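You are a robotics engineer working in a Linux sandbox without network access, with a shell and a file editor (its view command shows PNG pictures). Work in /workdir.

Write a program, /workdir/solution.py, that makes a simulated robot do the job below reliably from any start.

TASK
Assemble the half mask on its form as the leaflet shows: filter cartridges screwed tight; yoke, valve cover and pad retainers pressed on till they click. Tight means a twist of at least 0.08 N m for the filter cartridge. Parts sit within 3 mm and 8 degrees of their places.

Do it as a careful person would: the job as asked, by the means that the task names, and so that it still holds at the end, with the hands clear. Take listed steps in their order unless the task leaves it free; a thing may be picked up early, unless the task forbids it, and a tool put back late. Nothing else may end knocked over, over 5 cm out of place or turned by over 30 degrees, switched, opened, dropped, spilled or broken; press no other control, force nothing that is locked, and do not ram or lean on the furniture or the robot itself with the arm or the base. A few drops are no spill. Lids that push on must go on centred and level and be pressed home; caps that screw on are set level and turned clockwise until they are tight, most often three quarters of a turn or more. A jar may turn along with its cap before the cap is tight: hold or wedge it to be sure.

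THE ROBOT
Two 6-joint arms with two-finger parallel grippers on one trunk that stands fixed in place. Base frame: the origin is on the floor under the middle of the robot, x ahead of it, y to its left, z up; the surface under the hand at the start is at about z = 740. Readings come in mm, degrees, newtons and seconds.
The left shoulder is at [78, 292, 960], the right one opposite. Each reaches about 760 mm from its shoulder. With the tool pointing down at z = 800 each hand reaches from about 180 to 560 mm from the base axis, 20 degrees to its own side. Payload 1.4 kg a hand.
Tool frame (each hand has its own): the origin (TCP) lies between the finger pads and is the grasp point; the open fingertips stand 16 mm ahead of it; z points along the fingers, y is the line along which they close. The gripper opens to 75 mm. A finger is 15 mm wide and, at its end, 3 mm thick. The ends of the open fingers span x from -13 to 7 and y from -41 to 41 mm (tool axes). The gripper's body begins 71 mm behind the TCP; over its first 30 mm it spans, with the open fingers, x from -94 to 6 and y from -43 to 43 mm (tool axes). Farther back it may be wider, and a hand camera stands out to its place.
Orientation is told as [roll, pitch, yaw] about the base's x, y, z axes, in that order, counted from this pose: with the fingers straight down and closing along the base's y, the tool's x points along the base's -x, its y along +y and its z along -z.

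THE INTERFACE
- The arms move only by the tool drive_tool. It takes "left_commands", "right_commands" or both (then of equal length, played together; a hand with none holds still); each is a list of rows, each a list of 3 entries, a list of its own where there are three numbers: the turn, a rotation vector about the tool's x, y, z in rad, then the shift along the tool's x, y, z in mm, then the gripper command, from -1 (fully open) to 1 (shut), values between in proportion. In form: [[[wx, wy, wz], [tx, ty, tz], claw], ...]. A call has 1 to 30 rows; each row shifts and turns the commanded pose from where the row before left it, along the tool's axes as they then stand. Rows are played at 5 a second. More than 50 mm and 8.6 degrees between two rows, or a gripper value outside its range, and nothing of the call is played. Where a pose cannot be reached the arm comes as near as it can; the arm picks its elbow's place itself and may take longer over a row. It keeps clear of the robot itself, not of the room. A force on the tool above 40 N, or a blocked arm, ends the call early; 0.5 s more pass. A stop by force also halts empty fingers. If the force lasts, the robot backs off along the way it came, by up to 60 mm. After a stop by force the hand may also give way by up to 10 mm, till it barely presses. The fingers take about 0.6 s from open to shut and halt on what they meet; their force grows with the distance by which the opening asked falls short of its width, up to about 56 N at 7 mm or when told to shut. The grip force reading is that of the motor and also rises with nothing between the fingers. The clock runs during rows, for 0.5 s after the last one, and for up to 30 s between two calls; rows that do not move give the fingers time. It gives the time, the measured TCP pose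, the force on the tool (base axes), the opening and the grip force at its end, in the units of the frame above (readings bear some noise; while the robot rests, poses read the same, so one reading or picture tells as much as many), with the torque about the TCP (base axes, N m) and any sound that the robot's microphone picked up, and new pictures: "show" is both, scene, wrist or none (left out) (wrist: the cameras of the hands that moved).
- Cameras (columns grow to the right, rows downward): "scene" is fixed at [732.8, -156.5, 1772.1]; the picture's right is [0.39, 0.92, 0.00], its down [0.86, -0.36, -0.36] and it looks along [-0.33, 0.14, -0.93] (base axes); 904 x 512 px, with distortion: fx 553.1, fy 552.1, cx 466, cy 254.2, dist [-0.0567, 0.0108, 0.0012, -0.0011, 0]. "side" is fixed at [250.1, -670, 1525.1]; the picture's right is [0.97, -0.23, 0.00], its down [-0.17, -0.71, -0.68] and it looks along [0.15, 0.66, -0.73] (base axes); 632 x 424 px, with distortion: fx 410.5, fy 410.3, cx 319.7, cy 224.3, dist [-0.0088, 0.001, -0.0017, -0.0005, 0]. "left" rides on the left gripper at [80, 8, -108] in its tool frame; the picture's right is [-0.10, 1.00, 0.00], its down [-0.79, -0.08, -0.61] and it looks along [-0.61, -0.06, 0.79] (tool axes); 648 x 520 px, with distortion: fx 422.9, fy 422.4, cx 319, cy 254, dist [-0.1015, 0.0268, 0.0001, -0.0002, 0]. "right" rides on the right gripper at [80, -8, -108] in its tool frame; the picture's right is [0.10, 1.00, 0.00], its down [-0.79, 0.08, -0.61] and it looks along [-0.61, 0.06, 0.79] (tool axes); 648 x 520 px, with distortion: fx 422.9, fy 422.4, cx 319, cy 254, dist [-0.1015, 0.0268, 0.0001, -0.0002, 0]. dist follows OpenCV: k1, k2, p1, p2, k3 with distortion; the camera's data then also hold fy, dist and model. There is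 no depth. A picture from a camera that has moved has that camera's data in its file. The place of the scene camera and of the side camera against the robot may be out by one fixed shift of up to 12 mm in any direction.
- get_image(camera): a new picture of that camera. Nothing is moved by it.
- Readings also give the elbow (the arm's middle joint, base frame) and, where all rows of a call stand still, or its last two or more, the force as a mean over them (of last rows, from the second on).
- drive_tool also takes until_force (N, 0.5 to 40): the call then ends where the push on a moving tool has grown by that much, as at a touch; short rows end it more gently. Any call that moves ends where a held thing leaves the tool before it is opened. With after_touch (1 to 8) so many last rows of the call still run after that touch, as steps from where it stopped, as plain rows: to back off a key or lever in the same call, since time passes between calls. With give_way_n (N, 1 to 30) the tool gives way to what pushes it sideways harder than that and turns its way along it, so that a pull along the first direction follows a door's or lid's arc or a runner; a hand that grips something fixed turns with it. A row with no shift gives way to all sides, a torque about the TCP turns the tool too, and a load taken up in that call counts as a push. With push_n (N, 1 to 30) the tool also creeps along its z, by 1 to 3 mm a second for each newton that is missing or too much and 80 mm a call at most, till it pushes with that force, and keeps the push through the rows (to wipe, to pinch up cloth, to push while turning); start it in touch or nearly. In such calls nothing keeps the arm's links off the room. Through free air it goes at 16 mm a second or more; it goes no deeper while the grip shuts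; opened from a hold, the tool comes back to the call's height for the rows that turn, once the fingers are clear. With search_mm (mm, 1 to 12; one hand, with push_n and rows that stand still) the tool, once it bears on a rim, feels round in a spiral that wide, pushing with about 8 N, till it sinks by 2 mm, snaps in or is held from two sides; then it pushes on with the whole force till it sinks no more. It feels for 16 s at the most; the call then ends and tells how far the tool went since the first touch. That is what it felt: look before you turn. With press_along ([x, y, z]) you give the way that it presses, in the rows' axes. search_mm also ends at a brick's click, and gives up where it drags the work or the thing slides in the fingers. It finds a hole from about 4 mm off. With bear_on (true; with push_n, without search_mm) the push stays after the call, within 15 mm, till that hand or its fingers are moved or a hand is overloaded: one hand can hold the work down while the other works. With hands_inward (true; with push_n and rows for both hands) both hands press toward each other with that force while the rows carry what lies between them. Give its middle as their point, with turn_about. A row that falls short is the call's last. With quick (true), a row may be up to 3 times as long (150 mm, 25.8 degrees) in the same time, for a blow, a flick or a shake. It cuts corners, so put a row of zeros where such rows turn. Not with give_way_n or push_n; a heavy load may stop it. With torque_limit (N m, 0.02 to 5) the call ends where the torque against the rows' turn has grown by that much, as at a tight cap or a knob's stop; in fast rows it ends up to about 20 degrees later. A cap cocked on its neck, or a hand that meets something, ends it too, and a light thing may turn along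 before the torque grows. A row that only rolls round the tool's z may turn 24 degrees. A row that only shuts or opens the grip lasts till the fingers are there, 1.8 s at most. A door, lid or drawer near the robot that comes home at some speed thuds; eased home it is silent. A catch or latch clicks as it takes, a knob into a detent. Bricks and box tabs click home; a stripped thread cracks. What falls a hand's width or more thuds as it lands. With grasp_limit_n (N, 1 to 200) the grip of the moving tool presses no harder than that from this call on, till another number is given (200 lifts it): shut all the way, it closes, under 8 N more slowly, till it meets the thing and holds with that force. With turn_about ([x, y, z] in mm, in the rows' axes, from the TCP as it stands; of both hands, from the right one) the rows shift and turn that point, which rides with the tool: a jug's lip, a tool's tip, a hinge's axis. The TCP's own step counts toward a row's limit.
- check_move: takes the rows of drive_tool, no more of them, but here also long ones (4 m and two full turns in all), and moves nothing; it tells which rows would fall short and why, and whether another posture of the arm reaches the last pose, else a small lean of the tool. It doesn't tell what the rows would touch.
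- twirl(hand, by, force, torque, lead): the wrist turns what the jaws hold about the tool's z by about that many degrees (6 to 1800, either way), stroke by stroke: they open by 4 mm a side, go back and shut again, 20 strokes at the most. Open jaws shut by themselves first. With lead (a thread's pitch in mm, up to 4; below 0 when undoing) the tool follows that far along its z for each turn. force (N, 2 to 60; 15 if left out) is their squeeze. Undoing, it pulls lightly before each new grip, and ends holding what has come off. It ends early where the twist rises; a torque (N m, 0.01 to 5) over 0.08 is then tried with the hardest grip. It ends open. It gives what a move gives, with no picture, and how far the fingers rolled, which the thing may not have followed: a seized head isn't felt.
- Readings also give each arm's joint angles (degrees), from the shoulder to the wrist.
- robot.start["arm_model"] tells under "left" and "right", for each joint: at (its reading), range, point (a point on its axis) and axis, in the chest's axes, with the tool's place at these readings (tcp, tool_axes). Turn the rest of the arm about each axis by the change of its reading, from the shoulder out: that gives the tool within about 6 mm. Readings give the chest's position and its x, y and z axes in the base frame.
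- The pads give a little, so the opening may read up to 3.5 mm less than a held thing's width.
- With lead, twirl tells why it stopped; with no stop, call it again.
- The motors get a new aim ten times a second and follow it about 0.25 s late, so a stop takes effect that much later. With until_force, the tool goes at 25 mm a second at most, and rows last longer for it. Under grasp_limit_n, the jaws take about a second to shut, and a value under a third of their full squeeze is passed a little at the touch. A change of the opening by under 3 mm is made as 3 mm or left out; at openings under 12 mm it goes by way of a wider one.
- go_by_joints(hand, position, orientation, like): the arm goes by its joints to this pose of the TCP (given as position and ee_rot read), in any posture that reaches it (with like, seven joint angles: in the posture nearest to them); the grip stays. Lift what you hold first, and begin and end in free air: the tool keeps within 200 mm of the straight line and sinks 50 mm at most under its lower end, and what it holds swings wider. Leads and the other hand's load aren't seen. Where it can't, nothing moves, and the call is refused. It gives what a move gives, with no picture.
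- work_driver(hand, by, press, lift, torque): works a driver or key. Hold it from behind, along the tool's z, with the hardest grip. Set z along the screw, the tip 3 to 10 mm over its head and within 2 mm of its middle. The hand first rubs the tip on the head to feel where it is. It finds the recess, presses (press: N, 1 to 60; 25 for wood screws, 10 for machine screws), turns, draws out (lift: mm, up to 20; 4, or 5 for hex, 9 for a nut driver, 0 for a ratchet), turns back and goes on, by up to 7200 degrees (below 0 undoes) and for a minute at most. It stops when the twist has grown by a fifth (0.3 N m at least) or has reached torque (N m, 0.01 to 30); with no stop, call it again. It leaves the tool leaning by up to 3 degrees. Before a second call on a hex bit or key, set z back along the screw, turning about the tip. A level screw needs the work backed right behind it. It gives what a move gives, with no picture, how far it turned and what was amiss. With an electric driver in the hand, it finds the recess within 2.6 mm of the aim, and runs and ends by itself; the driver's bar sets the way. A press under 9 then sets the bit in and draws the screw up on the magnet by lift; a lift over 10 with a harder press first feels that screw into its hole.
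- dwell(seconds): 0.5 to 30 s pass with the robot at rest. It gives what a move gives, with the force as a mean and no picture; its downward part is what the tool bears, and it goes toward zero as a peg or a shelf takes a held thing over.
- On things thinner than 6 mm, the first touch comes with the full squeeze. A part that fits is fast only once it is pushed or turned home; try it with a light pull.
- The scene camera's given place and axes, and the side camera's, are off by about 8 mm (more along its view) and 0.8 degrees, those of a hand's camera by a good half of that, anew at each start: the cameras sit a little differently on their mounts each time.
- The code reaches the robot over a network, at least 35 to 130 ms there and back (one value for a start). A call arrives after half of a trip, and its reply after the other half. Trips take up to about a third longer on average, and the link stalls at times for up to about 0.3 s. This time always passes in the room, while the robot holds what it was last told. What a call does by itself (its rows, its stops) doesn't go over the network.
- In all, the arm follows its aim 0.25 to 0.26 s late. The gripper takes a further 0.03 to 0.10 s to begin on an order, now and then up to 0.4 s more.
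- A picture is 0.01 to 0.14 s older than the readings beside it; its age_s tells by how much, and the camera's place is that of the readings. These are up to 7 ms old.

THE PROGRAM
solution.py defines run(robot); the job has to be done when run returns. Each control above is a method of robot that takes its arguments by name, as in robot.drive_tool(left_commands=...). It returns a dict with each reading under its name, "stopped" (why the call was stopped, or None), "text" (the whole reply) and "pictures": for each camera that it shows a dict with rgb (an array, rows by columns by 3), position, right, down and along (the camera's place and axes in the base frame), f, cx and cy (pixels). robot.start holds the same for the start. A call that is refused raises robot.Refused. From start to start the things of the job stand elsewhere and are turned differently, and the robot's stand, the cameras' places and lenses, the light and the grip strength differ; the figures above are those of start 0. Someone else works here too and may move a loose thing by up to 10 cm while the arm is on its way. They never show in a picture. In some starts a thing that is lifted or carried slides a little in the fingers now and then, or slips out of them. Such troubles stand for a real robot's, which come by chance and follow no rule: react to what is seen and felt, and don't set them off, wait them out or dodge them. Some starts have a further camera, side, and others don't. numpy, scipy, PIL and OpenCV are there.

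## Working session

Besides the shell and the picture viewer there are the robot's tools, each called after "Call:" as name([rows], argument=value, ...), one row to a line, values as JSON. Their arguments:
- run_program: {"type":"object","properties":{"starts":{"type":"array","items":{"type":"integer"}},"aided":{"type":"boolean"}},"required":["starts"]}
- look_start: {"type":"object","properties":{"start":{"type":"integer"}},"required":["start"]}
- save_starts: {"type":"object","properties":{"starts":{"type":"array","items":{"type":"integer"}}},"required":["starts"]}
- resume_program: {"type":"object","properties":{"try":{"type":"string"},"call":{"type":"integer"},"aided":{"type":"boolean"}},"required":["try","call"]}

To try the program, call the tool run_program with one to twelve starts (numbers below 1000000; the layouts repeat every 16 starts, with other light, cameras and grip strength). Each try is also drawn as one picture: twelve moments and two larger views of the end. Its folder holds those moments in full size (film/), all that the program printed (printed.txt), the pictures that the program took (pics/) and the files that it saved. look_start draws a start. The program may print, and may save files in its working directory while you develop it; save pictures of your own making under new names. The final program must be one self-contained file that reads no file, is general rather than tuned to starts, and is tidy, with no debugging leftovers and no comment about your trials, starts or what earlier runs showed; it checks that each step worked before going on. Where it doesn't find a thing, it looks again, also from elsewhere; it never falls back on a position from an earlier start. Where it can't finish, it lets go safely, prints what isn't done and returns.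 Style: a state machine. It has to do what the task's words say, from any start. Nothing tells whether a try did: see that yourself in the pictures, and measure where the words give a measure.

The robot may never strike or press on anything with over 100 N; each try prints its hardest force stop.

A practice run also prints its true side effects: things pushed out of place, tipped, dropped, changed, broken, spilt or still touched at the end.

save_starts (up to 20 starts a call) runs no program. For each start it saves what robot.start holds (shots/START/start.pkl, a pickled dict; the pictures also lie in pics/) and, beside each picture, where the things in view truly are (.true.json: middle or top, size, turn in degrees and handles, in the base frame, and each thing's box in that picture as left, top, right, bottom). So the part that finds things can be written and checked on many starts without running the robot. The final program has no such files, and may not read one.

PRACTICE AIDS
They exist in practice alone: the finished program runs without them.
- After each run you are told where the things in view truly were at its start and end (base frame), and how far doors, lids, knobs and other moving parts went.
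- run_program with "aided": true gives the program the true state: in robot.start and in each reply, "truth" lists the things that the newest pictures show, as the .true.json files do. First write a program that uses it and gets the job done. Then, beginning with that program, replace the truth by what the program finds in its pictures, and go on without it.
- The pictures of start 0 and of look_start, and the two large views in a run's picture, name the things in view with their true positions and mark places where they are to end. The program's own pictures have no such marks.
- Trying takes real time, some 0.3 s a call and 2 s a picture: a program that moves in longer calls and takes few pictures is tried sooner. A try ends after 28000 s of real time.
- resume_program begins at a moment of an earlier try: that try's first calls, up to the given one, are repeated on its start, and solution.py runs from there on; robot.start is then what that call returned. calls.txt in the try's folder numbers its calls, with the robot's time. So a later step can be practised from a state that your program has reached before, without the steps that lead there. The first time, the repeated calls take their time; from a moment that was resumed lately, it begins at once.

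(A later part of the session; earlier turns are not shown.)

```bash
cd /workdir/dev; cat src/s55_things.py src/s60_arm.py
```

```text
# ---------------------------------------------------------------- things, grips and obstacles

def raised(T, height):
    return moved(T, Z * height)


def leaning(azimuth, tilt):
    """Tool axes that point `tilt` degrees off the vertical toward `azimuth` and close level."""
    return rot(Z * azimuth * DEG) @ rot(-Y * tilt * DEG) @ DOWN


class Kind:
    """A sort of part. `holds` are (x, y, width, azimuths, cost); the fingertips go `level` mm over its foot."""

    TILTS = np.r_[np.arange(-25, 45, 3.0), np.arange(46.5, 52, 1.5), np.arange(52, 61.0)]
    AROUND = np.arange(-180, 180, 5.0)

    def __init__(self, name, shape, radius, height, width=0.0, level=0.0, ledge=0.0, squeeze=20.0, period=0.0,
                 softness=0.0, weight=0.0, holds=None, lumps=None):
        self.name, self.shape, self.radius, self.height, self.ledge = name, shape, radius, height, ledge
        self.level, self.squeeze, self.period, self.softness, self.weight = level, squeeze, period, softness, weight
        self.lumps, self.middle = np.array(lumps or [(0, 0, 0, 0, radius, height)], float), Z * height / 2
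        self.grips, self.tilts, self.widths, self.costs = map(np.array, zip(*[
            (self.grip(x, y, azimuth, tilt, span), tilt, span, cost(azimuth) + 0.4 * max(tilt - 45, 0))
            for x, y, span, azimuths, cost in holds or [(0, 0, width, self.AROUND, lambda azimuth: 0)]
            for azimuth in azimuths for tilt in self.TILTS]))

    def grip(self, x, y, azimuth, tilt, width=0.0):
        """The tool's pose in the part's frame, with the fingers' lowest corner just short of (x, y).
        The flattest grips, which serve to reach far, take the part higher up and nearer to the robot."""
        R, stretch = leaning(azimuth, tilt), np.clip((tilt - 45) / 8, 0, 1)
        corner = TIP if tilt >= 0 else TIP - 13.4 * X
        short = np.clip((45 - tilt) / 10, 0, 5) + 0.06 * width * stretch if tilt >= 0 else -4.0
        level = self.level + stretch * max(0.72 * self.height - 2.5 - self.level, 0)
        return pose((x, y, level) - R @ corner - short * rot(Z * azimuth * DEG)[:, 0], R)

    def tumbles(self, middle):
        """Poses in which this part may have come to lie about a point. Only the round ones are thought to overturn."""
        for lean in (0, 20) if self.period else np.linspace(0, 180, 9):
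            for azimuth in np.linspace(0, 2 * np.pi, max(1, round(14 * np.sin(lean * DEG))), endpoint=False):
                for yaw in np.arange(0, max(self.period, 1), 20):
                    R = rot(rot(Z * azimuth)[:, 0] * lean * DEG) @ rot(Z * yaw * DEG)
                    yield pose(middle - R @ self.middle, R)

    def lumps_at(self, T):
        """Rounded boxes that stand for this part at a pose: x, y, yaw, half length, half width, radius, top."""
        middles = apply(T, np.c_[self.lumps[:, :2], self.lumps[:, 5]])
        return np.c_[middles[:, :2], np.full(len(middles), yaw_of(T)), self.lumps[:, 2:5], middles[:, 2]]


def port_hold(x, y):
    """Fingers on a port bear the facepiece best where they close along the line to its middle."""
    return x, y, 30.7, Kind.AROUND, lambda azimuth: 10 * abs(np.cos(np.arctan2(y, x) - azimuth * DEG)) ** 2


FORM = Kind("form", form_shape(), 128, 46, period=360,
            lumps=[(0, 0, *PLATE[:2], 0, 10), (-8, 0, 0, 0, 54, 46), (20, 0, 0, 0, 42, 46)])
LEAFLET = Kind("leaflet", leaflet_shape(), 220, 260, period=360,
               lumps=[(12 * k + 80, 0, 80, 212, 0, 21.7 * (k + 1)) for k in range(12)])
FACEPIECE = Kind("facepiece", facepiece_shape(), 67, 67, level=63, ledge=7, squeeze=45, period=360, weight=0.7,
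                 holds=[port_hold(*at) for at in PORTS.values()],
                 lumps=[(-8, 0, 0, 0, 60, 42), (20, 0, 0, 0, 47, 42), (-8, 0, 0, 0, 50, 56), (18, 0, 0, 0, 40, 56)]
                 + [(*LUG, 3.3, 7.7, 0, 62)]
                 + [(*at, 0, 0, radius, top) for at in PORTS.values() for radius, top in ((19, 58.6), (15.4, 67))])
YOKE = Kind("yoke", yoke_shape(), 47, 12, level=3.5, squeeze=35, period=180, lumps=[(0, 0, 46, 10, 0, 12)],
            holds=[(x * end, 0, width, (90 + 90 * end,), lambda azimuth, cost=cost: cost)
                   for end in (-1, 1) for x, width, cost in ((0, 14.7, 0), (24, 11.5, 4), (41, 19.8, 9))])
OUTLET = Kind("outlet valve", valve_shape("orange"), 10.5, 16, width=9, level=8, squeeze=20, softness=0.25)
INLET = Kind("inlet valve", valve_shape("yellow"), 10.5, 16, width=9, level=8, squeeze=20, softness=0.25)
COVER = Kind("valve cover", can_shape(18.9, 24.85, 0.1, "dark", (15.34,)), 19, 25, width=38, level=11, squeeze=25)
CARTRIDGE = Kind("cartridge", cartridge_shape(), 29, 36, width=57.5, level=20, squeeze=25, weight=0.5)
PAD = Kind("dust pad", can_shape(22, 9.8, 0.4, "any"), 22, 10, width=44, level=6.3, squeeze=8, softness=0.35)
RETAINER = Kind("retainer", can_shape(29.5, 13.4, 0.2, "blue", (26.25, 13.7, 12.0)), 29.5, 13.5,
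                width=59, level=4, squeeze=20)


class Thing:
    """One part: where it stands, and whether it is missing, loose, held, fixed, or stray (lying anyhow)."""

    def __init__(self, kind, room):
        self.kind, self.room, self.slot, self.state, self.lean = kind, room, room.add(), "missing", np.eye(4)
        self.bad_grips = []

    def stands(self, T, doubt, lift=0.3, state="loose"):
        keyed = bool(self.kind.period)
        self.room.put(self.slot, T if keyed else pose(T[:3, 3]), (doubt, doubt, lift, 0.8 * doubt * keyed))
        self.state, self.lean = state, inv(self.room.place(self.slot)) @ T if state == "stray" else np.eye(4)

    def loosen(self, doubt, lift=0.0):
        self.room.loosen(self.slot, (doubt, doubt, lift, 0.8 * doubt * bool(self.kind.period)))

    @property
    def place(self):
        return self.room.place(self.slot) @ self.lean

    @property
    def standing(self):
        return self.state in ("loose", "fixed")


def hand_points(hand, width):
    """Spheres (x, y, z, radius) on the hand's outside, in the tool frame."""
    points = []
    for side in (-1, 1):
        c = finger_corners(width, side)
        for a, b, n in ((4, 8, 10), (3, 2, 4), (2, 1, 4), (4, 5, 3), (5, 6, 8)):
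            points += [(*p, 0) for p in np.linspace(c[a], c[b], n)]
        points += [(x, side * y, z, 3) for x in (4, -44, -91) for y, z in ((max(width / 2 + 22, 40), -65), (45, -98))]
    points += [(x, y, -68, 3) for x in (4, -91) for y in (-20, 0, 20)]
    points += [(-44, 0, z, radius) for z, radius in ((-125, 38), (-166, 38), (-225, 55))]
    points += [(x, 8 * SIDE[hand], -110, radius) for x, radius in ((20, 8), (40, 8), (60, 8), (82, 12))]
    return np.array(points, float)


def arm_balls(hand, q, width):
    """Spheres that cover a whole arm, in the base frame."""
    T, axes, joints = chain(hand, q)
    links = [(*p, 62) for a, b in zip(joints[1:4], joints[2:5]) for p in np.linspace(a, b, 8)]
    motors = [(*joints[2], 100), (*joints[4], 90), (*joints[4] + 60 * SIDE[hand] * axes[4], 80)]
    return np.vstack([links, motors, carried(T, hand_points(hand, width)) + (0, 0, 0, 30)])


def clearances(points, lumps):
    """Distance from spheres (any leading shape, by 4) to the nearest of the lumps."""
    x, y, yaw, length, breadth, radius, top = lumps.T.astype(np.float32)
    points = points.astype(np.float32)
    dx, dy, cos, sin = points[..., :1] - x, points[..., 1:2] - y, np.cos(yaw * DEG), np.sin(yaw * DEG)
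    along, across = np.abs(dx * cos + dy * sin) - length, np.abs(dy * cos - dx * sin) - breadth
    aside = np.hypot(np.maximum(along, 0), np.maximum(across, 0)) - radius
    above = points[..., 2:3] - top
    distance = np.where((aside > 0) & (above > 0), np.hypot(aside, above), np.maximum(aside, above))
    return distance.min(-1) - points[..., 3]


def level_gaps(places, lumps, radius=0.0):
    """Distance, seen from above, from circles round the places to the nearest of the lumps."""
    flat = np.asarray(places, float)[..., :2]
    return clearances(np.concatenate([flat, np.broadcast_to((-1e3, radius), flat.shape)], -1), lumps)


def carried(poses, points):
    """Spheres given in the tool frame, at each of the tool's poses."""
    centres = points[:, :3] @ np.swapaxes(poses[..., :3, :3], -1, -2) + poses[..., None, :3, 3]
    return np.concatenate([centres, np.broadcast_to(points[:, 3:], centres.shape[:-1] + (1,))], -1)


# ---------------------------------------------------------------- moving an arm

class Trouble(Exception):
    """A step did not work out."""


def eased(n):
    """n shares from just above 0 up to 1, slow at both ends."""
    t = np.arange(1, n + 1) / n
    return t - 0.6 * np.sin(2 * np.pi * t) / (2 * np.pi)


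def between(A, B, share):
    return pose(A[:3, 3] + share * (B[:3, 3] - A[:3, 3]), A[:3, :3] @ rot(share * rotvec(A[:3, :3].T @ B[:3, :3])))


def apart(A, B):
    """Distance (mm) and angle (degrees) between two poses."""
    return np.linalg.norm(A[:3, 3] - B[:3, 3]), np.linalg.norm(rotvec(A[:3, :3].T @ B[:3, :3])) / DEG


def angles_of(T):
    """A tool's roll, pitch and yaw, as the robot tells them."""
    return Rotation.from_matrix(T[:3, :3] @ DOWN.T).as_euler("xyz", degrees=True).tolist()


class Arm:
    """One arm, moved in true poses: joint offsets and friction are made up for here."""

    FRICTION = np.array([0.17, 0.33, 0.17, 0.2, 0.2, 0.2])
    MOST_BIAS = np.array([0.6 * DEG] * 3 + [3, 3, 5])

    def __init__(self, robot, readings, room, hand):
        self.robot, self.readings, self.room, self.hand = robot, readings, room, hand
        self.aim, self.aim_doubt, self.claw = self.read, self.doubt(2.0, 0.3), -1.0
        self.mount, self.views = inv(self.read) @ Picture(robot.start["pictures"][hand]).pose, 1
        self.eye, self.eye_doubt = self.mount, spread(inv(self.mount), 0, 0, 5.0, 0.3)
        self.heard, self.drift, self.bias, self.settled = "", np.eye(4), np.zeros(6), 0
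        self.load, self.held_width, self.shapes, self.in_hand, self.gripped = None, 0.0, [], np.eye(4), np.eye(4)

    def reading(self, name):
        return self.readings[f"{self.hand}_{name}"]

    @property
    def read(self):
        turn = Rotation.from_euler("xyz", self.reading("ee_rot"), degrees=True).as_matrix()
        return pose(self.reading("position"), turn @ DOWN)

    @property
    def q(self):
        """The true joint angles."""
        q = joints_for(self.hand, self.read)
        return q + self.room.joint_error(self.hand, q)

    @property
    def tool(self):
        return chain(self.hand, self.q)[0]

    @property
    def width(self):
        return self.reading("grip_width")

    def slack(self, poses):
        """Degrees from the nearest joint limit at each true pose."""
        return slack(joints_for(self.hand, poses) - self.room.state[Map.OFFSETS[self.hand]])

    def call(self, control, **arguments):
        reply = getattr(self.robot, control)(**arguments)
        self.readings.update(reply)
        self.heard += reply.get("heard") or ""
        if self.load and (self.width < 0.6 * self.held_width or "left the tool" in (reply.get("stopped") or "")):
            thing, self.load, self.aim, self.aim_doubt = self.load, None, self.read, self.doubt(10.0, 2.0)
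            thing.stands(self.tool @ self.in_hand, 50, state="missing")
            raise Trouble(f"the {thing.kind.name} slipped out of the fingers")
        return reply

    def play(self, aims, **options):
        """Send aims (in the motors' own terms) as rows; gives the reason of an early stop, if any."""
        rows = []
        for aim in aims:
            distance, angle = apart(self.aim, aim)
            self.aim_doubt = self.aim_doubt + self.doubt(0.1 * np.sqrt(distance), 0.008 * np.sqrt(distance))
            count = int(max(distance / 48, angle / 8.3)) + 1
            for T in [between(self.aim, aim, (k + 1) / count) for k in range(count)]:
                step, self.aim = inv(self.aim) @ T, T
                rows.append([rotvec(step).tolist(), step[:3, 3].tolist(), float(self.claw)])
        for first in range(0, len(rows), 30):
            reply = self.call("drive_tool", **{self.hand + "_commands": rows[first:first + 30]}, **options)
            stop = reply["stopped"] or next((key for key in reply if "out of reach" in key), None)
            if stop:
                self.aim, self.aim_doubt = self.read, self.doubt(10.0, 2.0)
                return stop
        return None

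    @staticmethod
    def doubt(shift, turn):
        return np.diag(np.repeat((turn * DEG, shift), 3) ** 2)

    def trim(self, q):
        """The motors' aim wanders off the sum of the rows: correct it by where the arm came to rest in free air."""
        T, axes, points = chain(self.hand, q)
        play = np.c_[axes, np.cross(axes, T[:3, 3] - points)].T * DEG * (0.1, 0.13, 0.15, 0.15, 0.15, 0.2)
        weight = np.linalg.inv(self.aim_doubt + play @ play.T + self.doubt(0.45, 0.04))
        miss = difference(self.read, T)
        miss *= min(1.0, 6 / np.sqrt(miss @ weight @ miss + 1e-9))
        self.aim = stepped(self.aim, self.aim_doubt @ weight @ miss)
        self.aim_doubt = self.aim_doubt - self.aim_doubt @ weight @ self.aim_doubt

    def leads(self, q, force, point):
        """How far (degrees) the soft joints must be led for `point` (tool frame) to push with a force."""
        T, axes, points = chain(self.hand, q)
        return np.cross(axes, apply(T, point) - points) @ force / 1000 / STIFFNESS / DEG

    def bearing(self, q):
        """The joints' lead that bears the held thing's weight."""
        return self.leads(q, Z * self.load.kind.weight, self.in_hand[:3, 3]) if self.load else 0

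    def motor_angles(self, q):
        return q - self.room.joint_error(self.hand, q - self.room.joint_error(self.hand, q))

    def motor_pose(self, angles):
        return chain(self.hand, np.clip(angles, LIMITS[:, 0] + 0.3, LIMITS[:, 1] - 0.3))[0]

    def follow(self, path, pushes=None, free=True, **options):
        """Follow true joint angles. Each joint is led by its friction while it turns, by the load, and by `pushes`.
        In free air a last rocking of the aim, within the friction, brings each joint to its place from either side."""
        now, lead, aims = joints_for(self.hand, self.read), np.zeros(6), []
        for q, push in zip(path, np.zeros_like(path) if pushes is None else pushes):
            step = self.motor_angles(q) - now
            step[np.abs(step) < 0.02] = 0
            lead, now = np.where(step == 0, lead, np.sign(step) * self.FRICTION), now + step
            aims.append(now + lead + self.bearing(q) + push)
        aims += [now + self.bearing(q) + self.FRICTION * k for k in (1, 1, -1, -1, 0)] if free else [aims[-1]] * 2
        stop = self.play([self.motor_pose(aim) for aim in aims], **options)
        if free and stop:
            raise Trouble(f"the arm was stopped: {stop}")
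        if free and slack(now) > 1:
            self.trim(now)
        return stop

    def go(self, way):
        """Follow a long way, after which the last picture's correction no longer holds."""
        self.drift, self.settled = np.eye(4), 0
        self.follow(way)

    def work(self, steps, point, **options):
        """Go through (pose, force) steps, one a row, with `point` (tool frame) pushing by that force."""
        path = joints_for(self.hand, inv(self.drift) @ np.array([T for T, _ in steps]))
        if np.isnan(path).any():
            raise Trouble("a pose is out of reach")
        pushes = [self.leads(q, force, point) for q, (_, force) in zip(path, steps)]
        return self.follow(path, pushes, free=False, **options)

    def seen_tool(self):
        """The tool's pose as corrected by the latest picture."""
        return self.drift @ self.tool

    def load_points(self):
        """Spheres round the held thing, in the tool frame."""
        if not self.load:
            return np.zeros((0, 4))
        x, y, length, breadth, radius, top = self.load.kind.lumps[0]
        rings = [(x + (length + radius) * np.cos(a), y + (breadth + radius) * np.sin(a), z)
                 for a in np.arange(12) * np.pi / 6 for z in (0, top)]
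        return np.c_[apply(self.in_hand, rings), np.zeros(24)]

    def line(self, start, end, speed):
        """Joint angles along the straight way between two poses, about `speed` mm a row apart."""
        distance, angle = apart(start, end)
        shares = eased(int(max(distance, 6 * angle) / speed * 1.3) + 1)
        return joints_for(self.hand, np.array([between(start, end, share) for share in shares]))

    def move(self, T, speed=15.0, **options):
        path = self.line(self.tool, inv(self.drift) @ T, speed)
        if np.isnan(path).any():
            raise Trouble("a pose is out of reach")
        return self.follow(path, **options)

    def jump(self, T):
        """A short move in free air, given to the joints as an absolute aim, so that no errors of rows add up."""
        q = joints_for(self.hand, inv(self.drift) @ T)
        if np.isnan(q).any():
            raise Trouble("a pose is out of reach")
        wanted = self.motor_angles(q)
        lead = np.tanh((wanted - joints_for(self.hand, self.read)) / 0.3) * self.FRICTION
        aim = self.motor_pose(wanted + lead + self.bearing(q))
        sent = stepped(aim, self.bias)
        try:
            reply = self.call("go_by_joints", hand=self.hand, position=sent[:3, 3].tolist(),
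                              orientation=angles_of(sent), like=self.reading("joint angles"))
        except self.robot.Refused:
            return self.move(T, speed=4)
        if reply["stopped"] or apart(self.seen_tool(), T)[0] > 11:
            self.aim, self.aim_doubt, self.bias = self.read, self.doubt(10.0, 2.0), np.zeros(6)
            raise Trouble("something is in the hand's way")
        self.aim, self.aim_doubt = aim, self.doubt(0.6, 0.1)

    def settle(self, T, point=TIP, within=0.6, level=1.5, tries=8):
        """Come to rest at a pose from a little above, and again, till `point` (tool frame) is near its place."""
        miss = self.seen_tool()[:3, 3] - T[:3, 3]
        if miss[2] > 10 and np.hypot(*miss[:2]) > 2.5:
            self.move(raised(T, miss[2]), speed=3)
        if miss[2] > 18:
            self.move(raised(T, 9), speed=7)
        for _ in range(tries):
            self.jump(raised(T, 5))
            self.jump(T)
            self.settled += 1
            bias = self.bias - difference(self.seen_tool(), T) / min(self.settled + 0.3, 4)
            self.bias = np.clip(bias, -self.MOST_BIAS, self.MOST_BIAS)
            miss = apply(self.seen_tool(), point) - apply(T, point)
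            if np.hypot(*miss[:2]) < within and abs(miss[2]) < level or miss[2] < -7:
                return

    def grip(self, width, **options):
        """Set the opening (mm) without moving the arm."""
        self.claw = float(np.clip(1 - 2 * width / 75.5, -1, 1))
        for _ in range(3):
            if not self.play([self.aim] * 3, **options):
                break

    def relax(self):
        """Set the aim right where the arm is, so that it neither presses nor creeps."""
        now = joints_for(self.hand, self.read)
        self.play([self.motor_pose(now + self.bearing(now))])

    def feel_for_seat(self):
        """Let the held part, which bears on a rim, feel round for its way down."""
        self.play([self.aim] * 3, push_n=6, search_mm=3, press_along=(-Z @ self.seen_tool()[:3, :3]).tolist())
        self.aim, self.aim_doubt = self.read, self.doubt(10.0, 2.0)
        self.jump(self.seen_tool())

    def take(self, thing, grip, width):
        """Shut the fingers on a thing that stands between them."""
        kind, in_hand = thing.kind, inv(self.seen_tool()) @ thing.place
        self.relax()
        self.grip(0, grasp_limit_n=kind.squeeze)
        widest = 2.3 * kind.radius if thing.state == "stray" else width
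        if not max((1 - kind.softness) * width - 7.5, 2) < self.width < widest + 4:
            raise Trouble(f"the fingers met the {kind.name} badly, at {self.width:.0f} mm")
        in_hand[1, 3] = inv(grip)[1, 3]
        self.load, self.held_width, thing.state = thing, self.width, "held"
        self.in_hand = self.gripped = in_hand
        shares = np.arange(1, 0.999 - kind.softness, -0.025)
        self.shapes = [kind.shape.squashed(in_hand[1, :3], share) for share in shares]

    def let_go(self, play):
        """Open by `play` mm more than the held thing's own width; fingers that jam inside a rim rise out of it."""
        width, self.load = min(self.width / (1 - self.load.kind.softness) + play, 75), None
        for _ in range(3):
            self.grip(width)
            if self.width > width - 4:
                return
            self.grip(self.width - 3.5)
            self.move(raised(self.seen_tool(), 2.5), speed=1.5, free=False)

    def view(self):
        """A new picture from this hand. Its camera's place is steadier than the pose reading, and replaces it."""
        picture = Picture(self.call("get_image", camera=self.hand)["pictures"][self.hand])
        self.views += 1
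        self.mount = stepped(self.mount, difference(inv(self.read) @ picture.pose, self.mount) / self.views)
        read = picture.pose @ inv(self.mount)
        self.readings.update({self.hand + "_position": read[:3, 3], self.hand + "_ee_rot": angles_of(read)})
        picture.hand, picture.q = self.hand, joints_for(self.hand, read)
        if self.width > 60 and np.trace(self.eye_doubt[3:, 3:]) > 0.02:
            self.find_eye(picture)
        picture.mask_hand(self.eye, self.width)
        return picture

    def find_eye(self, picture):
        """Place the camera on the hand by the outline of the open fingers."""
        unknown = np.trace(self.eye_doubt[3:, 3:]) > 9
        fit = Fit(picture, fingers_shape(self.hand, self.width), inv(self.eye), self.eye_doubt,
                  search=56 * unknown, reaches=(20, 12, 7, 4, 3) if unknown else (4, 3))
        if fit.score > 0.7:
            self.eye, self.eye_doubt = inv(fit.T), fit.covariance
```

```bash
cd /workdir/dev; cat src/s65_search.py src/s70_bench.py
```

```text
# ---------------------------------------------------------------- finding things by their colours

# Lack of green, warmth and brightness (logarithms, against the table beside it): means, then spreads.
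PAINTS = {
    "table": ((0, 0, -0.1), (0.04, 0.12, 0.45)),
    "white": ((0.095, 0.025, 0.38), (0.045, 0.07, 0.2)),
    "paper": ((0.095, 0.02, 0.15), (0.045, 0.08, 0.45)),
    "pale": ((0.085, 0.035, 0.13), (0.045, 0.07, 0.25)),
    "grey": ((0.115, -0.015, -0.08), (0.045, 0.06, 0.25)),
    "slate": ((0.11, -0.01, -0.55), (0.05, 0.07, 0.28)),
    "black": ((0.1, 0, -0.93), (0.06, 0.08, 0.52)),
    "yellow": ((-0.35, 0.6, -0.27), (0.17, 0.24, 0.4)),
    "orange": ((0.04, 0.62, -0.4), (0.13, 0.24, 0.4)),
    "blue": ((0.11, -0.27, -0.52), (0.07, 0.16, 0.35)),
    "magenta": ((0.75, 0.18, -0.65), (0.18, 0.08, 0.45)),
    "wood": ((0.04, 0.36, -0.05), (0.08, 0.13, 0.35)),
}


def likeness(tones, usual, spreads):
    return np.exp(-0.5 * (((tones - usual) / spreads) ** 2).sum(-1))


def circle(radius, z, count=16, at=(0, 0)):
    angle = np.arange(count) * 2 * np.pi / count
    return np.c_[at[0] + radius * np.cos(angle), at[1] + radius * np.sin(angle), np.full(count, z)]


def frame(length, width, z):
    corners = np.array([(length, width, z), (-length, width, z), (-length, -width, z), (length, -width, z)], float)
    return np.vstack([np.linspace(a, b, 7, endpoint=False) for a, b in zip(corners, np.roll(corners, -1, 0))])


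def strips(rises, offsets):
    return np.array([UPSLOPE * max(s, 0) + X * min(s, 0) + Y * y for s in rises for y in offsets])


def oval(length, width, z):
    return np.c_[egg(length, width)[::4], np.full(24, z)]


# For each kind: patches of points with their paint. The first marks its middle, the last lies round it.
PATCHES = {
    FORM: [("wood", np.vstack([circle(20, 40), oval(52, 42, 20)])),
           ("slate", np.vstack([frame(88, 78, 10), oval(78, 68, 10)])),
           ("table", frame(104, 94, 0))],
    LEAFLET: [("paper", strips((8, 30, 60, 90), np.linspace(-200, 200, 9))),
              ("table", np.vstack([strips((-8, -20, -32), np.linspace(-200, 200, 7)),
                                   strips((0, 12), (-245, -222, 222, 245))]))],
    FACEPIECE: [("grey", np.vstack([circle(8, 55), oval(30, 24, 54), oval(52, 44, 47)])),
                ("slate", np.vstack([circle(5.5, 63, 8, at) for at in PORTS.values()])), ("table", oval(76, 66, 0))],
    YOKE: [("black", np.linspace((-44, 0, 9), (44, 0, 9), 16)), ("table", frame(54, 16, 3))],
    OUTLET: [("orange", np.vstack([circle(2, 6, 4), circle(6, 2, 8)])), ("table", circle(17, 0))],
    INLET: [("yellow", np.vstack([circle(2, 6, 4), circle(6, 2, 8)])), ("table", circle(17, 0))],
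    COVER: [("black", np.vstack([circle(6, 24, 6), circle(15, 22)])), ("table", circle(26, 0))],
    CARTRIDGE: [("slate", np.vstack([circle(6, 32, 6), circle(15, 32)])), ("pale", circle(25.5, 33)),
                ("table", circle(36, 12))],
    PAD: [("white", np.vstack([circle(7, 10, 6), circle(18, 10)])), ("table", circle(29, 0))],
    RETAINER: [("blue", np.vstack([circle(8, 13, 8), circle(25, 12)])), ("table", circle(37, 0))],
}


class Survey:
    """A picture of the table, with its colours told against the table's own."""

    STEP = 3.0
    GRID = np.stack(np.meshgrid(np.arange(180, 880, STEP), np.arange(-760, 660, STEP), indexing="ij"), -1)

    def __init__(self, picture, table):
        self.picture, self.table, self.back = picture, table, inv(picture.pose)
        red, green, blue = np.moveaxis(np.log(picture.rgb + 4), -1, 0)
        tone = np.dstack([(red + blue) / 2 - green, (red - blue) / 2, (red + green + blue) / 3])
        samples, shown = self.level(tone, 0)
        samples = samples[shown]
        usual = np.percentile(samples, (30, 50, 50), 0).diagonal() if len(samples) else np.zeros(3)
        for width in (0.05, 0.03, 0.02):
            weights = likeness(samples, usual, (width, 2 * width, 20 * width))
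            usual = (weights @ samples + usual) / (weights.sum() + 1)
        size, local = int(55 * picture.focal[0] / (picture.pose[2, 3] - table)), usual
        for width in (0.035, 0.025):
            bare = likeness(tone, local, (width, 2 * width, 16 * width)) * (picture.blocked == 0)
            sums = cv2.blur(cv2.blur(np.dstack([bare[..., None] * tone, bare]), (2 * size + 1,) * 2), (size + 1,) * 2)
            local = (sums[..., :3] + 0.02 * usual) / (sums[..., 3:] + 0.02)
        self.paints = {name: likeness(tone - local, *paint).astype(np.float32) for name, paint in PAINTS.items()}
        self.paints["other"] = np.exp(-8 * self.paints["table"])

    def level(self, image, height):
        """An image laid on the grid at a height over the table, and which of its cells show."""
        seen = apply(self.back, np.dstack([self.GRID, np.full(self.GRID.shape[:2], self.table + height)]))
        return self.picture.sample(self.picture.project(seen), image), self.picture.shows(seen)

    def seeds(self, kind, paint=None, count=10):
        """Places where there is a patch of a paint (else of a kind's main one), of about the kind's size."""
        main, points = PATCHES[kind][0]
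        image, shown = self.level(self.paints[paint or main], points[:, 2].mean())
        size = np.sqrt(points[:, :2].var(0).prod() ** 0.5 + 30) / self.STEP
        inner, outer = (cv2.GaussianBlur(image * shown, (0, 0), k * size) for k in (1, 2.2))
        response = inner - outer
        peaks = (response == ndimage.maximum_filter(response, 7)) & (response > 0.04)
        strongest = np.argsort(-response[peaks])[:count]
        return [np.r_[at, self.table + points[:, 2].mean()] for at in self.GRID[peaks][strongest]]

    def scores(self, kind, places, yaw):
        """How well a kind, turned by a yaw, matches at each of the places: from 0 to 1."""
        R, patches, score = rot(Z * yaw * DEG), PATCHES[kind], 1.0
        for paint, points in patches:
            if paint == "table":
                eye = (self.picture.pose[:3, 3] - places.mean(0)) @ R
                points = points[~kind.shape.hides(points + (0, 0, 0.5), eye)]
            seen = apply(self.back, places[:, None] + points @ R.T)
            shown, pixels = self.picture.shows(seen), self.picture.project(seen)
            shares = shown / np.maximum(shown.sum(1, keepdims=True), 0.85 * len(points))
            score = score * (self.picture.sample(pixels, self.paints[paint]) * shares).sum(1)
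        spill = (self.picture.sample(pixels, self.paints[patches[0][0]]) * shares).sum(1)
        return score ** (2 / len(patches)) * (1 - spill) ** 3

    def match(self, kind, at):
        """The best score of a kind near a place, and its pose. The leaflet faces the robot."""
        grid = np.stack(np.meshgrid(*[np.linspace(-1, 1, 9)] * 2), -1).reshape(-1, 2)
        reach = {LEAFLET: 170, YOKE: 30}.get(kind, 0.25 * kind.radius + 3)
        yaws = np.arange(-24, 25, 12) if kind is LEAFLET else np.arange(0, max(kind.period, 1), 12)
        for narrowing in (1, 3, 9):
            places = np.c_[at + grid * reach / narrowing, np.full(len(grid), self.table)]
            scores = np.array([self.scores(kind, places, yaw) for yaw in yaws])
            turn, place = np.unravel_index(scores.argmax(), scores.shape)
            at, yaw = places[place, :2], yaws[turn]
            yaws = yaw + np.unique(np.arange(-2, 3) * 4 / narrowing * bool(kind.period))
            if scores.max() < 0.05:
                break
        return scores.max(), upright((*at, self.table), yaw)

    def find(self, kinds):
        matches = [Sighting(*self.match(kind, at[:2]), kind, self.picture) for kind in kinds for at in self.seeds(kind)]
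        return [sighting for sighting in matches if sighting.score > 0.2]

    def extent(self):
        """How far the bare table is seen to go to each side."""
        bare, shown = self.level(self.paints["table"], 0)
        y = self.GRID[0, ndimage.binary_opening((bare > 0.8) & shown, np.ones((20, 4))).any(0), 1]
        return {hand: (side * y).max(initial=0) for hand, side in SIDE.items()}

    def openness(self):
        """How far (mm) the table is seen to be bare round each cell of the grid."""
        bare, shown = self.level(self.paints["table"], 0)
        return (ndimage.distance_transform_edt((cv2.blur(bare, (3, 3)) > 0.15) & shown) * self.STEP).astype(np.float32)

    def clutter(self, things):
        """Lumps for whatever else lies on the table near these things."""
        bare, shown = self.level(self.paints["table"], 0)
        taken = cv2.blur(((bare < 0.05) & shown).astype(np.float32), (5, 5))[::5, ::5] > 0.6
        cells = self.GRID[::5, ::5][taken]
        gaps = [(level_gaps(cells, t.kind.lumps_at(t.place)), 15 + 0.7 * t.kind.height) for t in things]
        keep = np.all([gap > own for gap, own in gaps], 0) & np.any([gap < 170 for gap, _ in gaps], 0)
        return [(x, y, 0, 0, 0, 12, self.table + 28) for x, y in cells[keep]]


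Sighting = collections.namedtuple("Sighting", "score place kind picture")


def covers(kind, T, point):
    """Whether a point lies within the footprint of a thing at T, or right beside that of a small one."""
    return level_gaps(point, kind.lumps_at(T)) < max(10 - 0.1 * kind.radius, 1)


def distinct(sightings):
    """The sightings that no surer one contradicts, the surest first."""
    kept = []
    for new in sorted(sightings, key=lambda sighting: -sighting.score):
        if not any(covers(a.kind, a.place, b.place[:3, 3]) for old in kept for a, b in ((old, new), (new, old))):
            kept.append(new)
    return kept


# ---------------------------------------------------------------- looking, reaching and carrying

class Bench:
    """The two arms at the table, with everything that is known to stand on it."""

    STAND = [(0, 0, 0, 168, 435, 12, 872), (60, 300, 0, 0, 0, 50, 1010), (60, -300, 0, 0, 0, 50, 1010)]
    CRUISE = 82.0

    def __init__(self, robot, kinds):
        self.robot, self.room = robot, Map()
        readings = dict(robot.start)
        self.arms = {hand: Arm(robot, readings, self.room, hand) for hand in SIDE}
        self.things, self.clutter, self.mirages = [Thing(kind, self.room) for kind in kinds], None, []
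        self.extent = {hand: 420.0 for hand in SIDE}
        self.openness = self.read_table(self.scene(robot.start)).openness()

    def all(self, kind, *states):
        return [thing for thing in self.things if thing.kind is kind and (thing.state in states or not states)]

    # ---- free space

    def lumps(self, without=()):
        """All obstacles. There may be a wall wherever the table is not known to go on."""
        walls = [(500, side * (self.extent[hand] + 175), 0, 900, 200, 0, 3000) for hand, side in SIDE.items()]
        things = [t.kind.lumps_at(t.place) for t in self.things if t.standing and t not in without]
        return np.vstack(self.STAND + walls + (self.clutter or []) + things)

    def room_for(self, arm, poses, width, without=(), load=None):
        """Clearance (mm) of the hand, and of what it holds, at each pose. The fingertips may come down to the table."""
        points = hand_points(arm.hand, width)
        spheres = carried(poses, points if load is None else np.vstack([points, load]))
        lumps = self.lumps(without)
        middle, size = poses[:, :2, 3].mean(0), np.ptp(poses[:, :2, 3], axis=0).max() + 260
        near = np.hypot(*(lumps[:, :2] - middle).T) < size + np.hypot(*lumps[:, 3:5].T) + lumps[:, 5]
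        lumps = np.vstack([self.STAND, lumps[near]])
        batches = np.array_split(spheres, len(poses) // 60 + 1)
        gaps = np.concatenate([clearances(batch, lumps).min(-1) for batch in batches])
        upper = points[:, 2] < -30
        return np.minimum(gaps, (spheres[:, :len(points)][:, upper, 2] - points[upper, 3]).min(-1) - self.room.table)

    def comfort(self, arm, poses, width, without=(), rise=30.0):
        """How well an arm takes each pose and comes down to it; below zero where it cannot."""
        above = poses.copy()
        above[:, 2, 3] += rise
        free = np.minimum(arm.slack(poses), arm.slack(above) + 1.5) - 2
        score, fit = np.full(len(poses), -99.0), free > 0
        if fit.any():
            gap = np.minimum(*[self.room_for(arm, some[fit], width, without) for some in (poses, above)]) - 3
            least, roll = np.minimum(free[fit], gap * 1.5), joints_for(arm.hand, poses[fit])[:, 5]
            score[fit] = np.where(least > 0, 1 + 14 * np.tanh(least / 14) + 4 * np.exp(-(roll / 60) ** 2), -99)
        return score

    def way(self, arm, T, without=(), speed=40.0):
        """Joint angles that lead to a pose: up, over at a safe height, and down. None if there is no free way."""
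        start, load = arm.tool, arm.load_points()
        points = np.vstack([hand_points(arm.hand, arm.width), load])

        def via(end, height, inward):
            spheres = carried(end, points)
            lift = Z * max(0.0, self.room.table + height - (spheres[:, 2] - spheres[:, 3]).min())
            out = unit((end[:3, 3] - waist(arm.hand)) * (1, 1, 0))
            options = [turned(moved(end, lift - out * inward), np.cross(out, Z) * lean * DEG, end[:3, 3] + lift)
                       for lean in (0, 15, 30)]
            options += [moved(end, lift - out * back) for back in (15, 30, 60, 100)]
            return next((V for V in options if arm.slack(V) > 0.5), None)

        best = (-np.inf, None)
        for height, inward in itertools.product((self.CRUISE, 125, 160, 200), (0, -40, 50)):
            first, last = via(start, height, inward), via(T, height, inward)
            if first is None or last is None:
                continue
            qa, qb = joints_for(arm.hand, first), joints_for(arm.hand, last)
            length = max(apart(first, last)[0], 5 * np.abs(qb - qa).max())
            over = qa + (qb - qa) * eased(int(length / speed * 1.3) + 1)[:, None]
            up = arm.line(start, first, 25)
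            path = np.vstack([up, over, arm.line(last, T, 25)])
            if np.isnan(path).any():
                continue
            poses = np.array([chain(arm.hand, q)[0] for q in path])
            if arm.slack(poses).min() < min(0, arm.slack(start) - 1, arm.slack(T) - 1):
                continue
            ends = self.room_for(arm, np.array([start, T]), arm.width, without, load)
            wanted = np.min([gap - 2 + 0.15 * np.linalg.norm(poses[:, :3, 3] - end[:3, 3], axis=1)
                             for gap, end in zip(ends, (start, T))], 0)
            spheres = carried(poses[len(up):][:len(over)], points)
            margin = min((self.room_for(arm, poses, arm.width, without, load) - np.minimum(wanted, 22)).min(),
                         (spheres[..., 2] - spheres[..., 3]).min() - self.room.table - self.CRUISE + 10)
            best = better(best, (margin, path))
            if margin >= 0:
                break
        return best[1] if best[0] > -8 else None

    def travel(self, arm, T):
        way = self.way(arm, T)
        if way is None:
< truncated lines 271-284 >
..., h)) > 0]
        if heights and arm.tool[2, 3] < self.room.table + 150:
            arm.move(raised(arm.tool, heights[0]), speed=6)

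    def park(self, arm, aside=390):
        T = pose((225, min(aside, self.extent[arm.hand] - 125) * SIDE[arm.hand], 960), leaning(0, 5))
        if apart(arm.tool, T)[0] > 25:
            self.travel(arm, T)

    def use(self, arm):
        """An arm, with the other one out of its way."""
        self.park(next(other for other in self.arms.values() if other is not arm))
        return arm

    def nearest_arm(self, point):
        return self.arms["left" if point[1] > 0 else "right"]

    def look_at(self, arm, point, turn=0.0, distance=300.0):
        """Bring a hand's camera to face a point from about that far, and take a picture; None if it cannot."""
        bearing = bearing_of(point - waist(arm.hand))
        options = [(leaning(bearing + turn * k, tilt), distance * far)
                   for far in (1, 1.2, 1.5) for k in (1, 0.5, 0) for tilt in (5, 15, 25, -10, -25)]
        sightline = np.array([-0.45, 0, 0.89])
        poses = np.array([pose(point - R @ (arm.eye[:3, 3] + far * sightline), R) for R, far in options])
        usable = (arm.slack(poses) > 6) & (self.room_for(arm, poses, 75) > 25) & (poses[:, 2, 3] > self.room.table + 95)
        self.use(arm).grip(75)
        way = next((way for way in (self.way(arm, T) for T in poses[usable][:4]) if way is not None), None)
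        if way is None:
            return None
        arm.go(way)
        return arm.view()

    # ---- sight

    def hiders(self, view, arm, thing, T):
        """Other things that may stand between the camera and a thing at T (camera frame)."""
        back = inv(arm.seen_tool() @ view.tool)
        others = [(t.kind, back @ t.place) for t in self.things
                  if t is not thing and t.standing and t.kind.shape.solids]
        if arm.load and arm.load is not thing:
            others.append((arm.load.kind, inv(view.tool) @ arm.in_hand))

        def in_the_way(kind, place):
            (a, ra), (b, rb) = [(apply(P, k.middle), np.hypot(k.radius, k.height / 2))
                                for k, P in ((kind, place), (thing.kind, T))]
            da, db = np.linalg.norm(a), np.linalg.norm(b)
            return da - ra < db + rb and np.arccos(np.clip(a @ b / da / db, -1, 1)) < ra / da + rb / db

        return [(kind.shape, place) for kind, place in others if in_the_way(kind, place)]

    def fit(self, arm, view, thing, turn=0.0):
        """Fit a thing in a hand's picture, near where the map has it."""
        T, S, _ = self.room.predict(view, thing.slot)
        if thing.state == "stray":
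            T, S = T @ thing.lean, S + spread(T @ thing.lean, 0, (5, 5, 0))
        search = int(np.clip(3 * np.sqrt(S[3, 3] + S[4, 4]) * view.focal[0] / max(T[2, 3], 60), 6, 70))
        hiders, fits = self.hiders(view, arm, thing, T), []
        for reaches in ((7, 4, 3), (22, 16, 11, 7, 4, 3))[:1 + (search > 25)]:
            fits.append(Fit(view, thing.kind.shape, T @ upright((0, 0, 0), turn), S, search, hiders, reaches=reaches))
            if fits[0].score > 0.82:
                break
        return max(fits, key=lambda fit: fit.score)

    def see(self, arm, view, thing):
        """A good fit of a thing, which also corrects the map and the arm's drift; else None."""
        fit = self.fit(arm, view, thing)
        partly_covered = thing.state == "fixed" and thing.kind.radius > 25
        if fit.score < (0.42 if partly_covered else 0.55) or fit.count < 20 or fit.surprise > 6:
            return None
        if thing.state == "stray":
            thing.stands(self.room.camera(view) @ fit.T, 3, 3, "stray")
        else:
            self.room.learn(view, thing.slot, fit)
        arm.drift = thing.place @ inv(fit.T) @ inv(self.room.camera(view))
        return fit

    def see_anew(self, arm, view, thing):
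        """See a loose thing that may have been shifted a little, or whose turn may have been misjudged."""
        thing.loosen(4)
        if thing.kind.period and thing.standing and self.fit(arm, view, thing).score < 0.62:
            place = thing.place
            thing.stands(place, 10)
            scores = {}
            turns = np.arange(-thing.kind.period / 2, thing.kind.period / 2, 15)
            for turn in sorted(turns, key=lambda turn: (abs(wrap(turn, 90)) > 20, abs(turn))):
                scores[turn] = self.fit(arm, view, thing, turn).score
                if scores[turn] > 0.68:
                    break
            thing.stands(place @ upright((0, 0, 0), max(scores, key=scores.get)), 10)
        return self.see(arm, view, thing)

    def see_all(self, arm, view):
        """See whatever stands well inside a picture, the largest first; gives the things that were seen."""
        found = []
        things = [t for t in self.things if t.standing and t.kind is not LEAFLET]
        for thing in sorted(things, key=lambda t: -t.kind.radius):
            seen = apply(inv(self.room.camera(view)) @ thing.place, circle(0.7 * thing.kind.radius, 0))
            if view.shows(seen).mean() > 0.7 and seen[:, 2].mean() < 450 and self.see(arm, view, thing):
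                found.append(thing)
        return found

    def see_load(self, arm, view):
        """Fit the held thing, which tells how it lies in the hand. If it fits poorly it may have slid;
        a slide along the line of sight, which a picture tells least well, has to fit much better."""
        kind, back, found = arm.load.kind, inv(view.tool), []
        before = back @ arm.in_hand
        hiders = self.hiders(view, arm, arm.load, before)
        for wide, (T, shift, turn) in enumerate(((back @ arm.gripped, 0.7, 2), (before, 2, 5), (before, 5, 10))):
            S = spread(T, shift, np.multiply((1, 1, bool(kind.period)), turn))
            reaches = (12, 8, 5, 3) if wide else (7, 4, 3)
            fits = [Fit(view, shape, T, S, int(7 * shift), hiders, before, reaches) for shape in arm.shapes]
            fit, shape = max(zip(fits, arm.shapes), key=lambda pair: pair[0].score)
            if fit.count >= 15 and fit.score > 0.5:
                deeper = abs(np.linalg.norm(fit.T[:3, 3]) - np.linalg.norm(before[:3, 3]))
                found.append((fit.score - 0.06 * wide - 0.025 * deeper, wide, fit, shape))
                if not wide and fit.score > 0.62 and fit.surprise < 3:
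                    break
        if not found:
            return None
        _, wide, fit, shape = better(*found)
        arm.in_hand, arm.shapes = view.tool @ fit.T, [shape]
        if wide:
            arm.gripped = arm.in_hand
        return fit

    # ---- finding

    def scene(self, reply):
        """The scene camera's picture in a reply, with the arms marked."""
        picture = Picture(reply["pictures"]["scene"])
        picture.pose = stepped(picture.pose, self.room.state[Map.SCENE])
        for arm in self.arms.values():
            picture.mask_balls(arm_balls(arm.hand, arm.q, arm.width))
        return picture

    def read_table(self, picture):
        survey = Survey(picture, self.room.table)
        self.extent = {hand: max(far, self.extent[hand]) for hand, far in survey.extent().items()}
        return survey

    def pictures(self):
        """Ever more pictures of the table: the scene camera's with the arms here and there, then the hands'."""
        for aside in (390, 170):
            for arm in self.arms.values():
                self.park(arm, aside)
            yield self.scene(self.robot.get_image(camera="scene"))
        yield from self.hand_views()

    def hand_views(self, first=()):
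        """The hands' pictures of the `first` (point, turn, distance), then of the whole table."""
        table = [(np.array([x, y, self.room.table]), 0, 380) for y in (420, 140, -140, -420) for x in (360, 620)]
        for point, turn, distance in [*first, *table]:
            view = self.look_at(self.nearest_arm(point), point, turn, distance)
            if view:
                view.pose = self.room.camera(view)
                yield view

    def survey(self, needed, wary=None):
        """Find the things that are not fixed yet; look on from elsewhere while one of the `needed` kinds is short.
        A part of the kind `wary` may have overturned, so only plain sightings count for it."""
        sought, sightings, first = [t for t in self.things if t.state in ("missing", "loose", "stray")], [], None
        kinds = list(dict.fromkeys(t.kind for t in sought))
        for count, picture in enumerate(self.pictures()):
            survey = self.read_table(picture)
            sightings = distinct(sightings + [s for s in survey.find(kinds) if self.believable(s, s.kind is wary)])
            first = first or survey
            sure = [s.kind for s in sightings if s.score > (0.45, 0.3, 0.25)[min(count, 2)]]
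            if all(sure.count(k) >= sum(t.kind is k for t in sought) for k in (needed if count else kinds)):
                break
        for kind in kinds:
            things = [t for t in sought if t.kind is kind]
            self.assign(things, [s for s in sightings if s.kind is kind][:len(things)])
        self.openness = first.openness()
        if self.clutter is None:
            standing = [t for t in self.things if t.standing]
            self.clutter = first.clutter(standing)
            for hand, side in SIDE.items():
                self.extent[hand] = max([self.extent[hand]] + [side * t.place[1, 3] + 130 for t in standing])

    def disbelieve(self, thing):
        """Give up a thing's place: what was sighted there may be something else."""
        self.mirages.append((thing.kind, thing.place[:3, 3]))
        thing.state = "missing"

    def believable(self, sighting, wary):
        at = sighting.place[:3, 3]
        fixtures = [t for t in self.things if t.state == "fixed" and t.kind in (FORM, LEAFLET)]
        known = any(apart(t.place, sighting.place)[0] < 12 for t in self.all(sighting.kind, "loose"))
        mirages = sum(kind is sighting.kind and np.linalg.norm(spot - at) < 25 for kind, spot in self.mirages)
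        doubtful = wary and not known and (sighting.score < 0.4 or mirages)
        return mirages < 2 and not doubtful and not any(covers(t.kind, t.place, at) for t in fixtures)

    def assign(self, things, sightings):
        """Things that are sighted where the map has them stay; the others take the remaining sightings."""
        for thing in list(things):
            same = [s for s in sightings if thing.standing and apart(s.place, thing.place)[0] < 12]
            if same:
                things.remove(thing)
                sightings.remove(same[0])
        for thing, sighting in itertools.zip_longest(things, sightings):
            if sighting is None:
                thing.state = "missing"
            else:
                by_hand = sighting.picture.tool is not None
                state = "fixed" if thing.kind in (FORM, LEAFLET) else "loose"
                thing.stands(sighting.place, 12 if by_hand else 4, state=state)
                if not by_hand:
                    self.room.tie_to_scene(thing.slot, sighting.picture.pose)

    # ---- finding a part that has fallen

    def hunt(self, thing):
        """Look for a part in any pose, first where it was last known.
        One that is seen from two sides is stray, or loose again."""
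        kind, last = thing.kind, np.minimum(thing.place[:3, 3], (np.inf, np.inf, self.room.table + 50))
        clues = self.clues(kind, self.scene(self.robot.get_image(camera="scene")), last)
        likely = [(point, turn, 250) for turn in (0, 40) for point in [*clues[:1], last, *clues[1:3]]]
        for view in self.hand_views(likely):
            arm = self.arms[view.hand]
            for clue in self.clues(kind, view, last):
                score, place = self.fit_anyhow(arm, view, thing, clue)
                middle = apply(place, kind.middle)
                if score < 0.55 or not self.possible(kind, middle, middle):
                    continue
                thing.stands(place, 10, 8, "stray")
                second = self.look_at(arm, middle, -30, 200)
                if second and self.see(arm, second, thing):
                    if lean_of(thing.place) < 6 and thing.place[2, 3] < self.room.table + 5:
                        thing.stands(upright((*thing.place[:2, 3], self.room.table), yaw_of(thing.place)), 4)
                    return True
                break
        thing.stands(pose(last), 50, state="missing")
        return False

    def clues(self, kind, picture, last):
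        """Where a part's middle may be: on a patch of table that is no longer bare, or under a patch of its colour."""
        survey, eye, found = Survey(picture, self.room.table), picture.pose[:3, 3], []
        patches = sorted(survey.seeds(kind, "other", 40), key=lambda seed: np.linalg.norm(seed - last))
        coloured = (survey.seeds(kind, "magenta") if kind is CARTRIDGE else []) + survey.seeds(kind)
        for seeds, most in ((patches, 2), (coloured, 4)):
            for seed in seeds:
                line = seed + np.arange(160, -50, -2)[:, None] * (eye - seed) / (eye - seed)[2]
                gaps, heights = clearances(np.c_[line, np.zeros(len(line))], self.lumps()), line[:, 2] - self.room.table
                middle = line[np.argmax(np.minimum(gaps, heights) < 0.45 * kind.height)]
                alone = gaps[heights > 0].min() > 0.5 * kind.radius and np.linalg.norm(seed - last) < 400
                new = len(found) < most and all(np.linalg.norm(middle - other) > kind.radius for other in found)
                if new and (alone or seeds is coloured) and self.possible(kind, middle, line):
                    found.append(middle)
        return found

    def possible(self, kind, middle, line):
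        """Whether a part's middle can be there: not in another thing or on the leaflet, nor in line with a twin."""
        off_leaflet = all(level_gaps(middle, LEAFLET.lumps_at(t.place)) > 3 for t in self.all(LEAFLET, "fixed"))
        twins = [apply(t.place, kind.middle) for t in self.all(kind, "loose", "fixed")]
        alone = all(np.linalg.norm(line - twin, axis=-1).min() > kind.radius for twin in twins)
        room = min(clearances(np.r_[middle, 0], self.lumps()), middle[2] - kind.middle[2] - self.room.table)
        return off_leaflet and alone and room > -8

    def fit_anyhow(self, arm, view, thing, middle):
        """The best score and pose of a part that lies in any way near a point; in doubt it is right side up."""
        kind, back, found = thing.kind, inv(view.pose), []
        for place in kind.tumbles(middle):
            T = back @ place
            S = spread(T, 12, (12, 12, 12 * bool(kind.period)))
            fit = Fit(view, kind.shape, T, S, 40, self.hiders(view, arm, thing, T), reaches=(16, 10, 6, 4, 3))
            found.append(((fit.score - 0.0004 * lean_of(view.pose @ fit.T)) * (fit.count > 30), view.pose @ fit.T))
        return better(*found)
```

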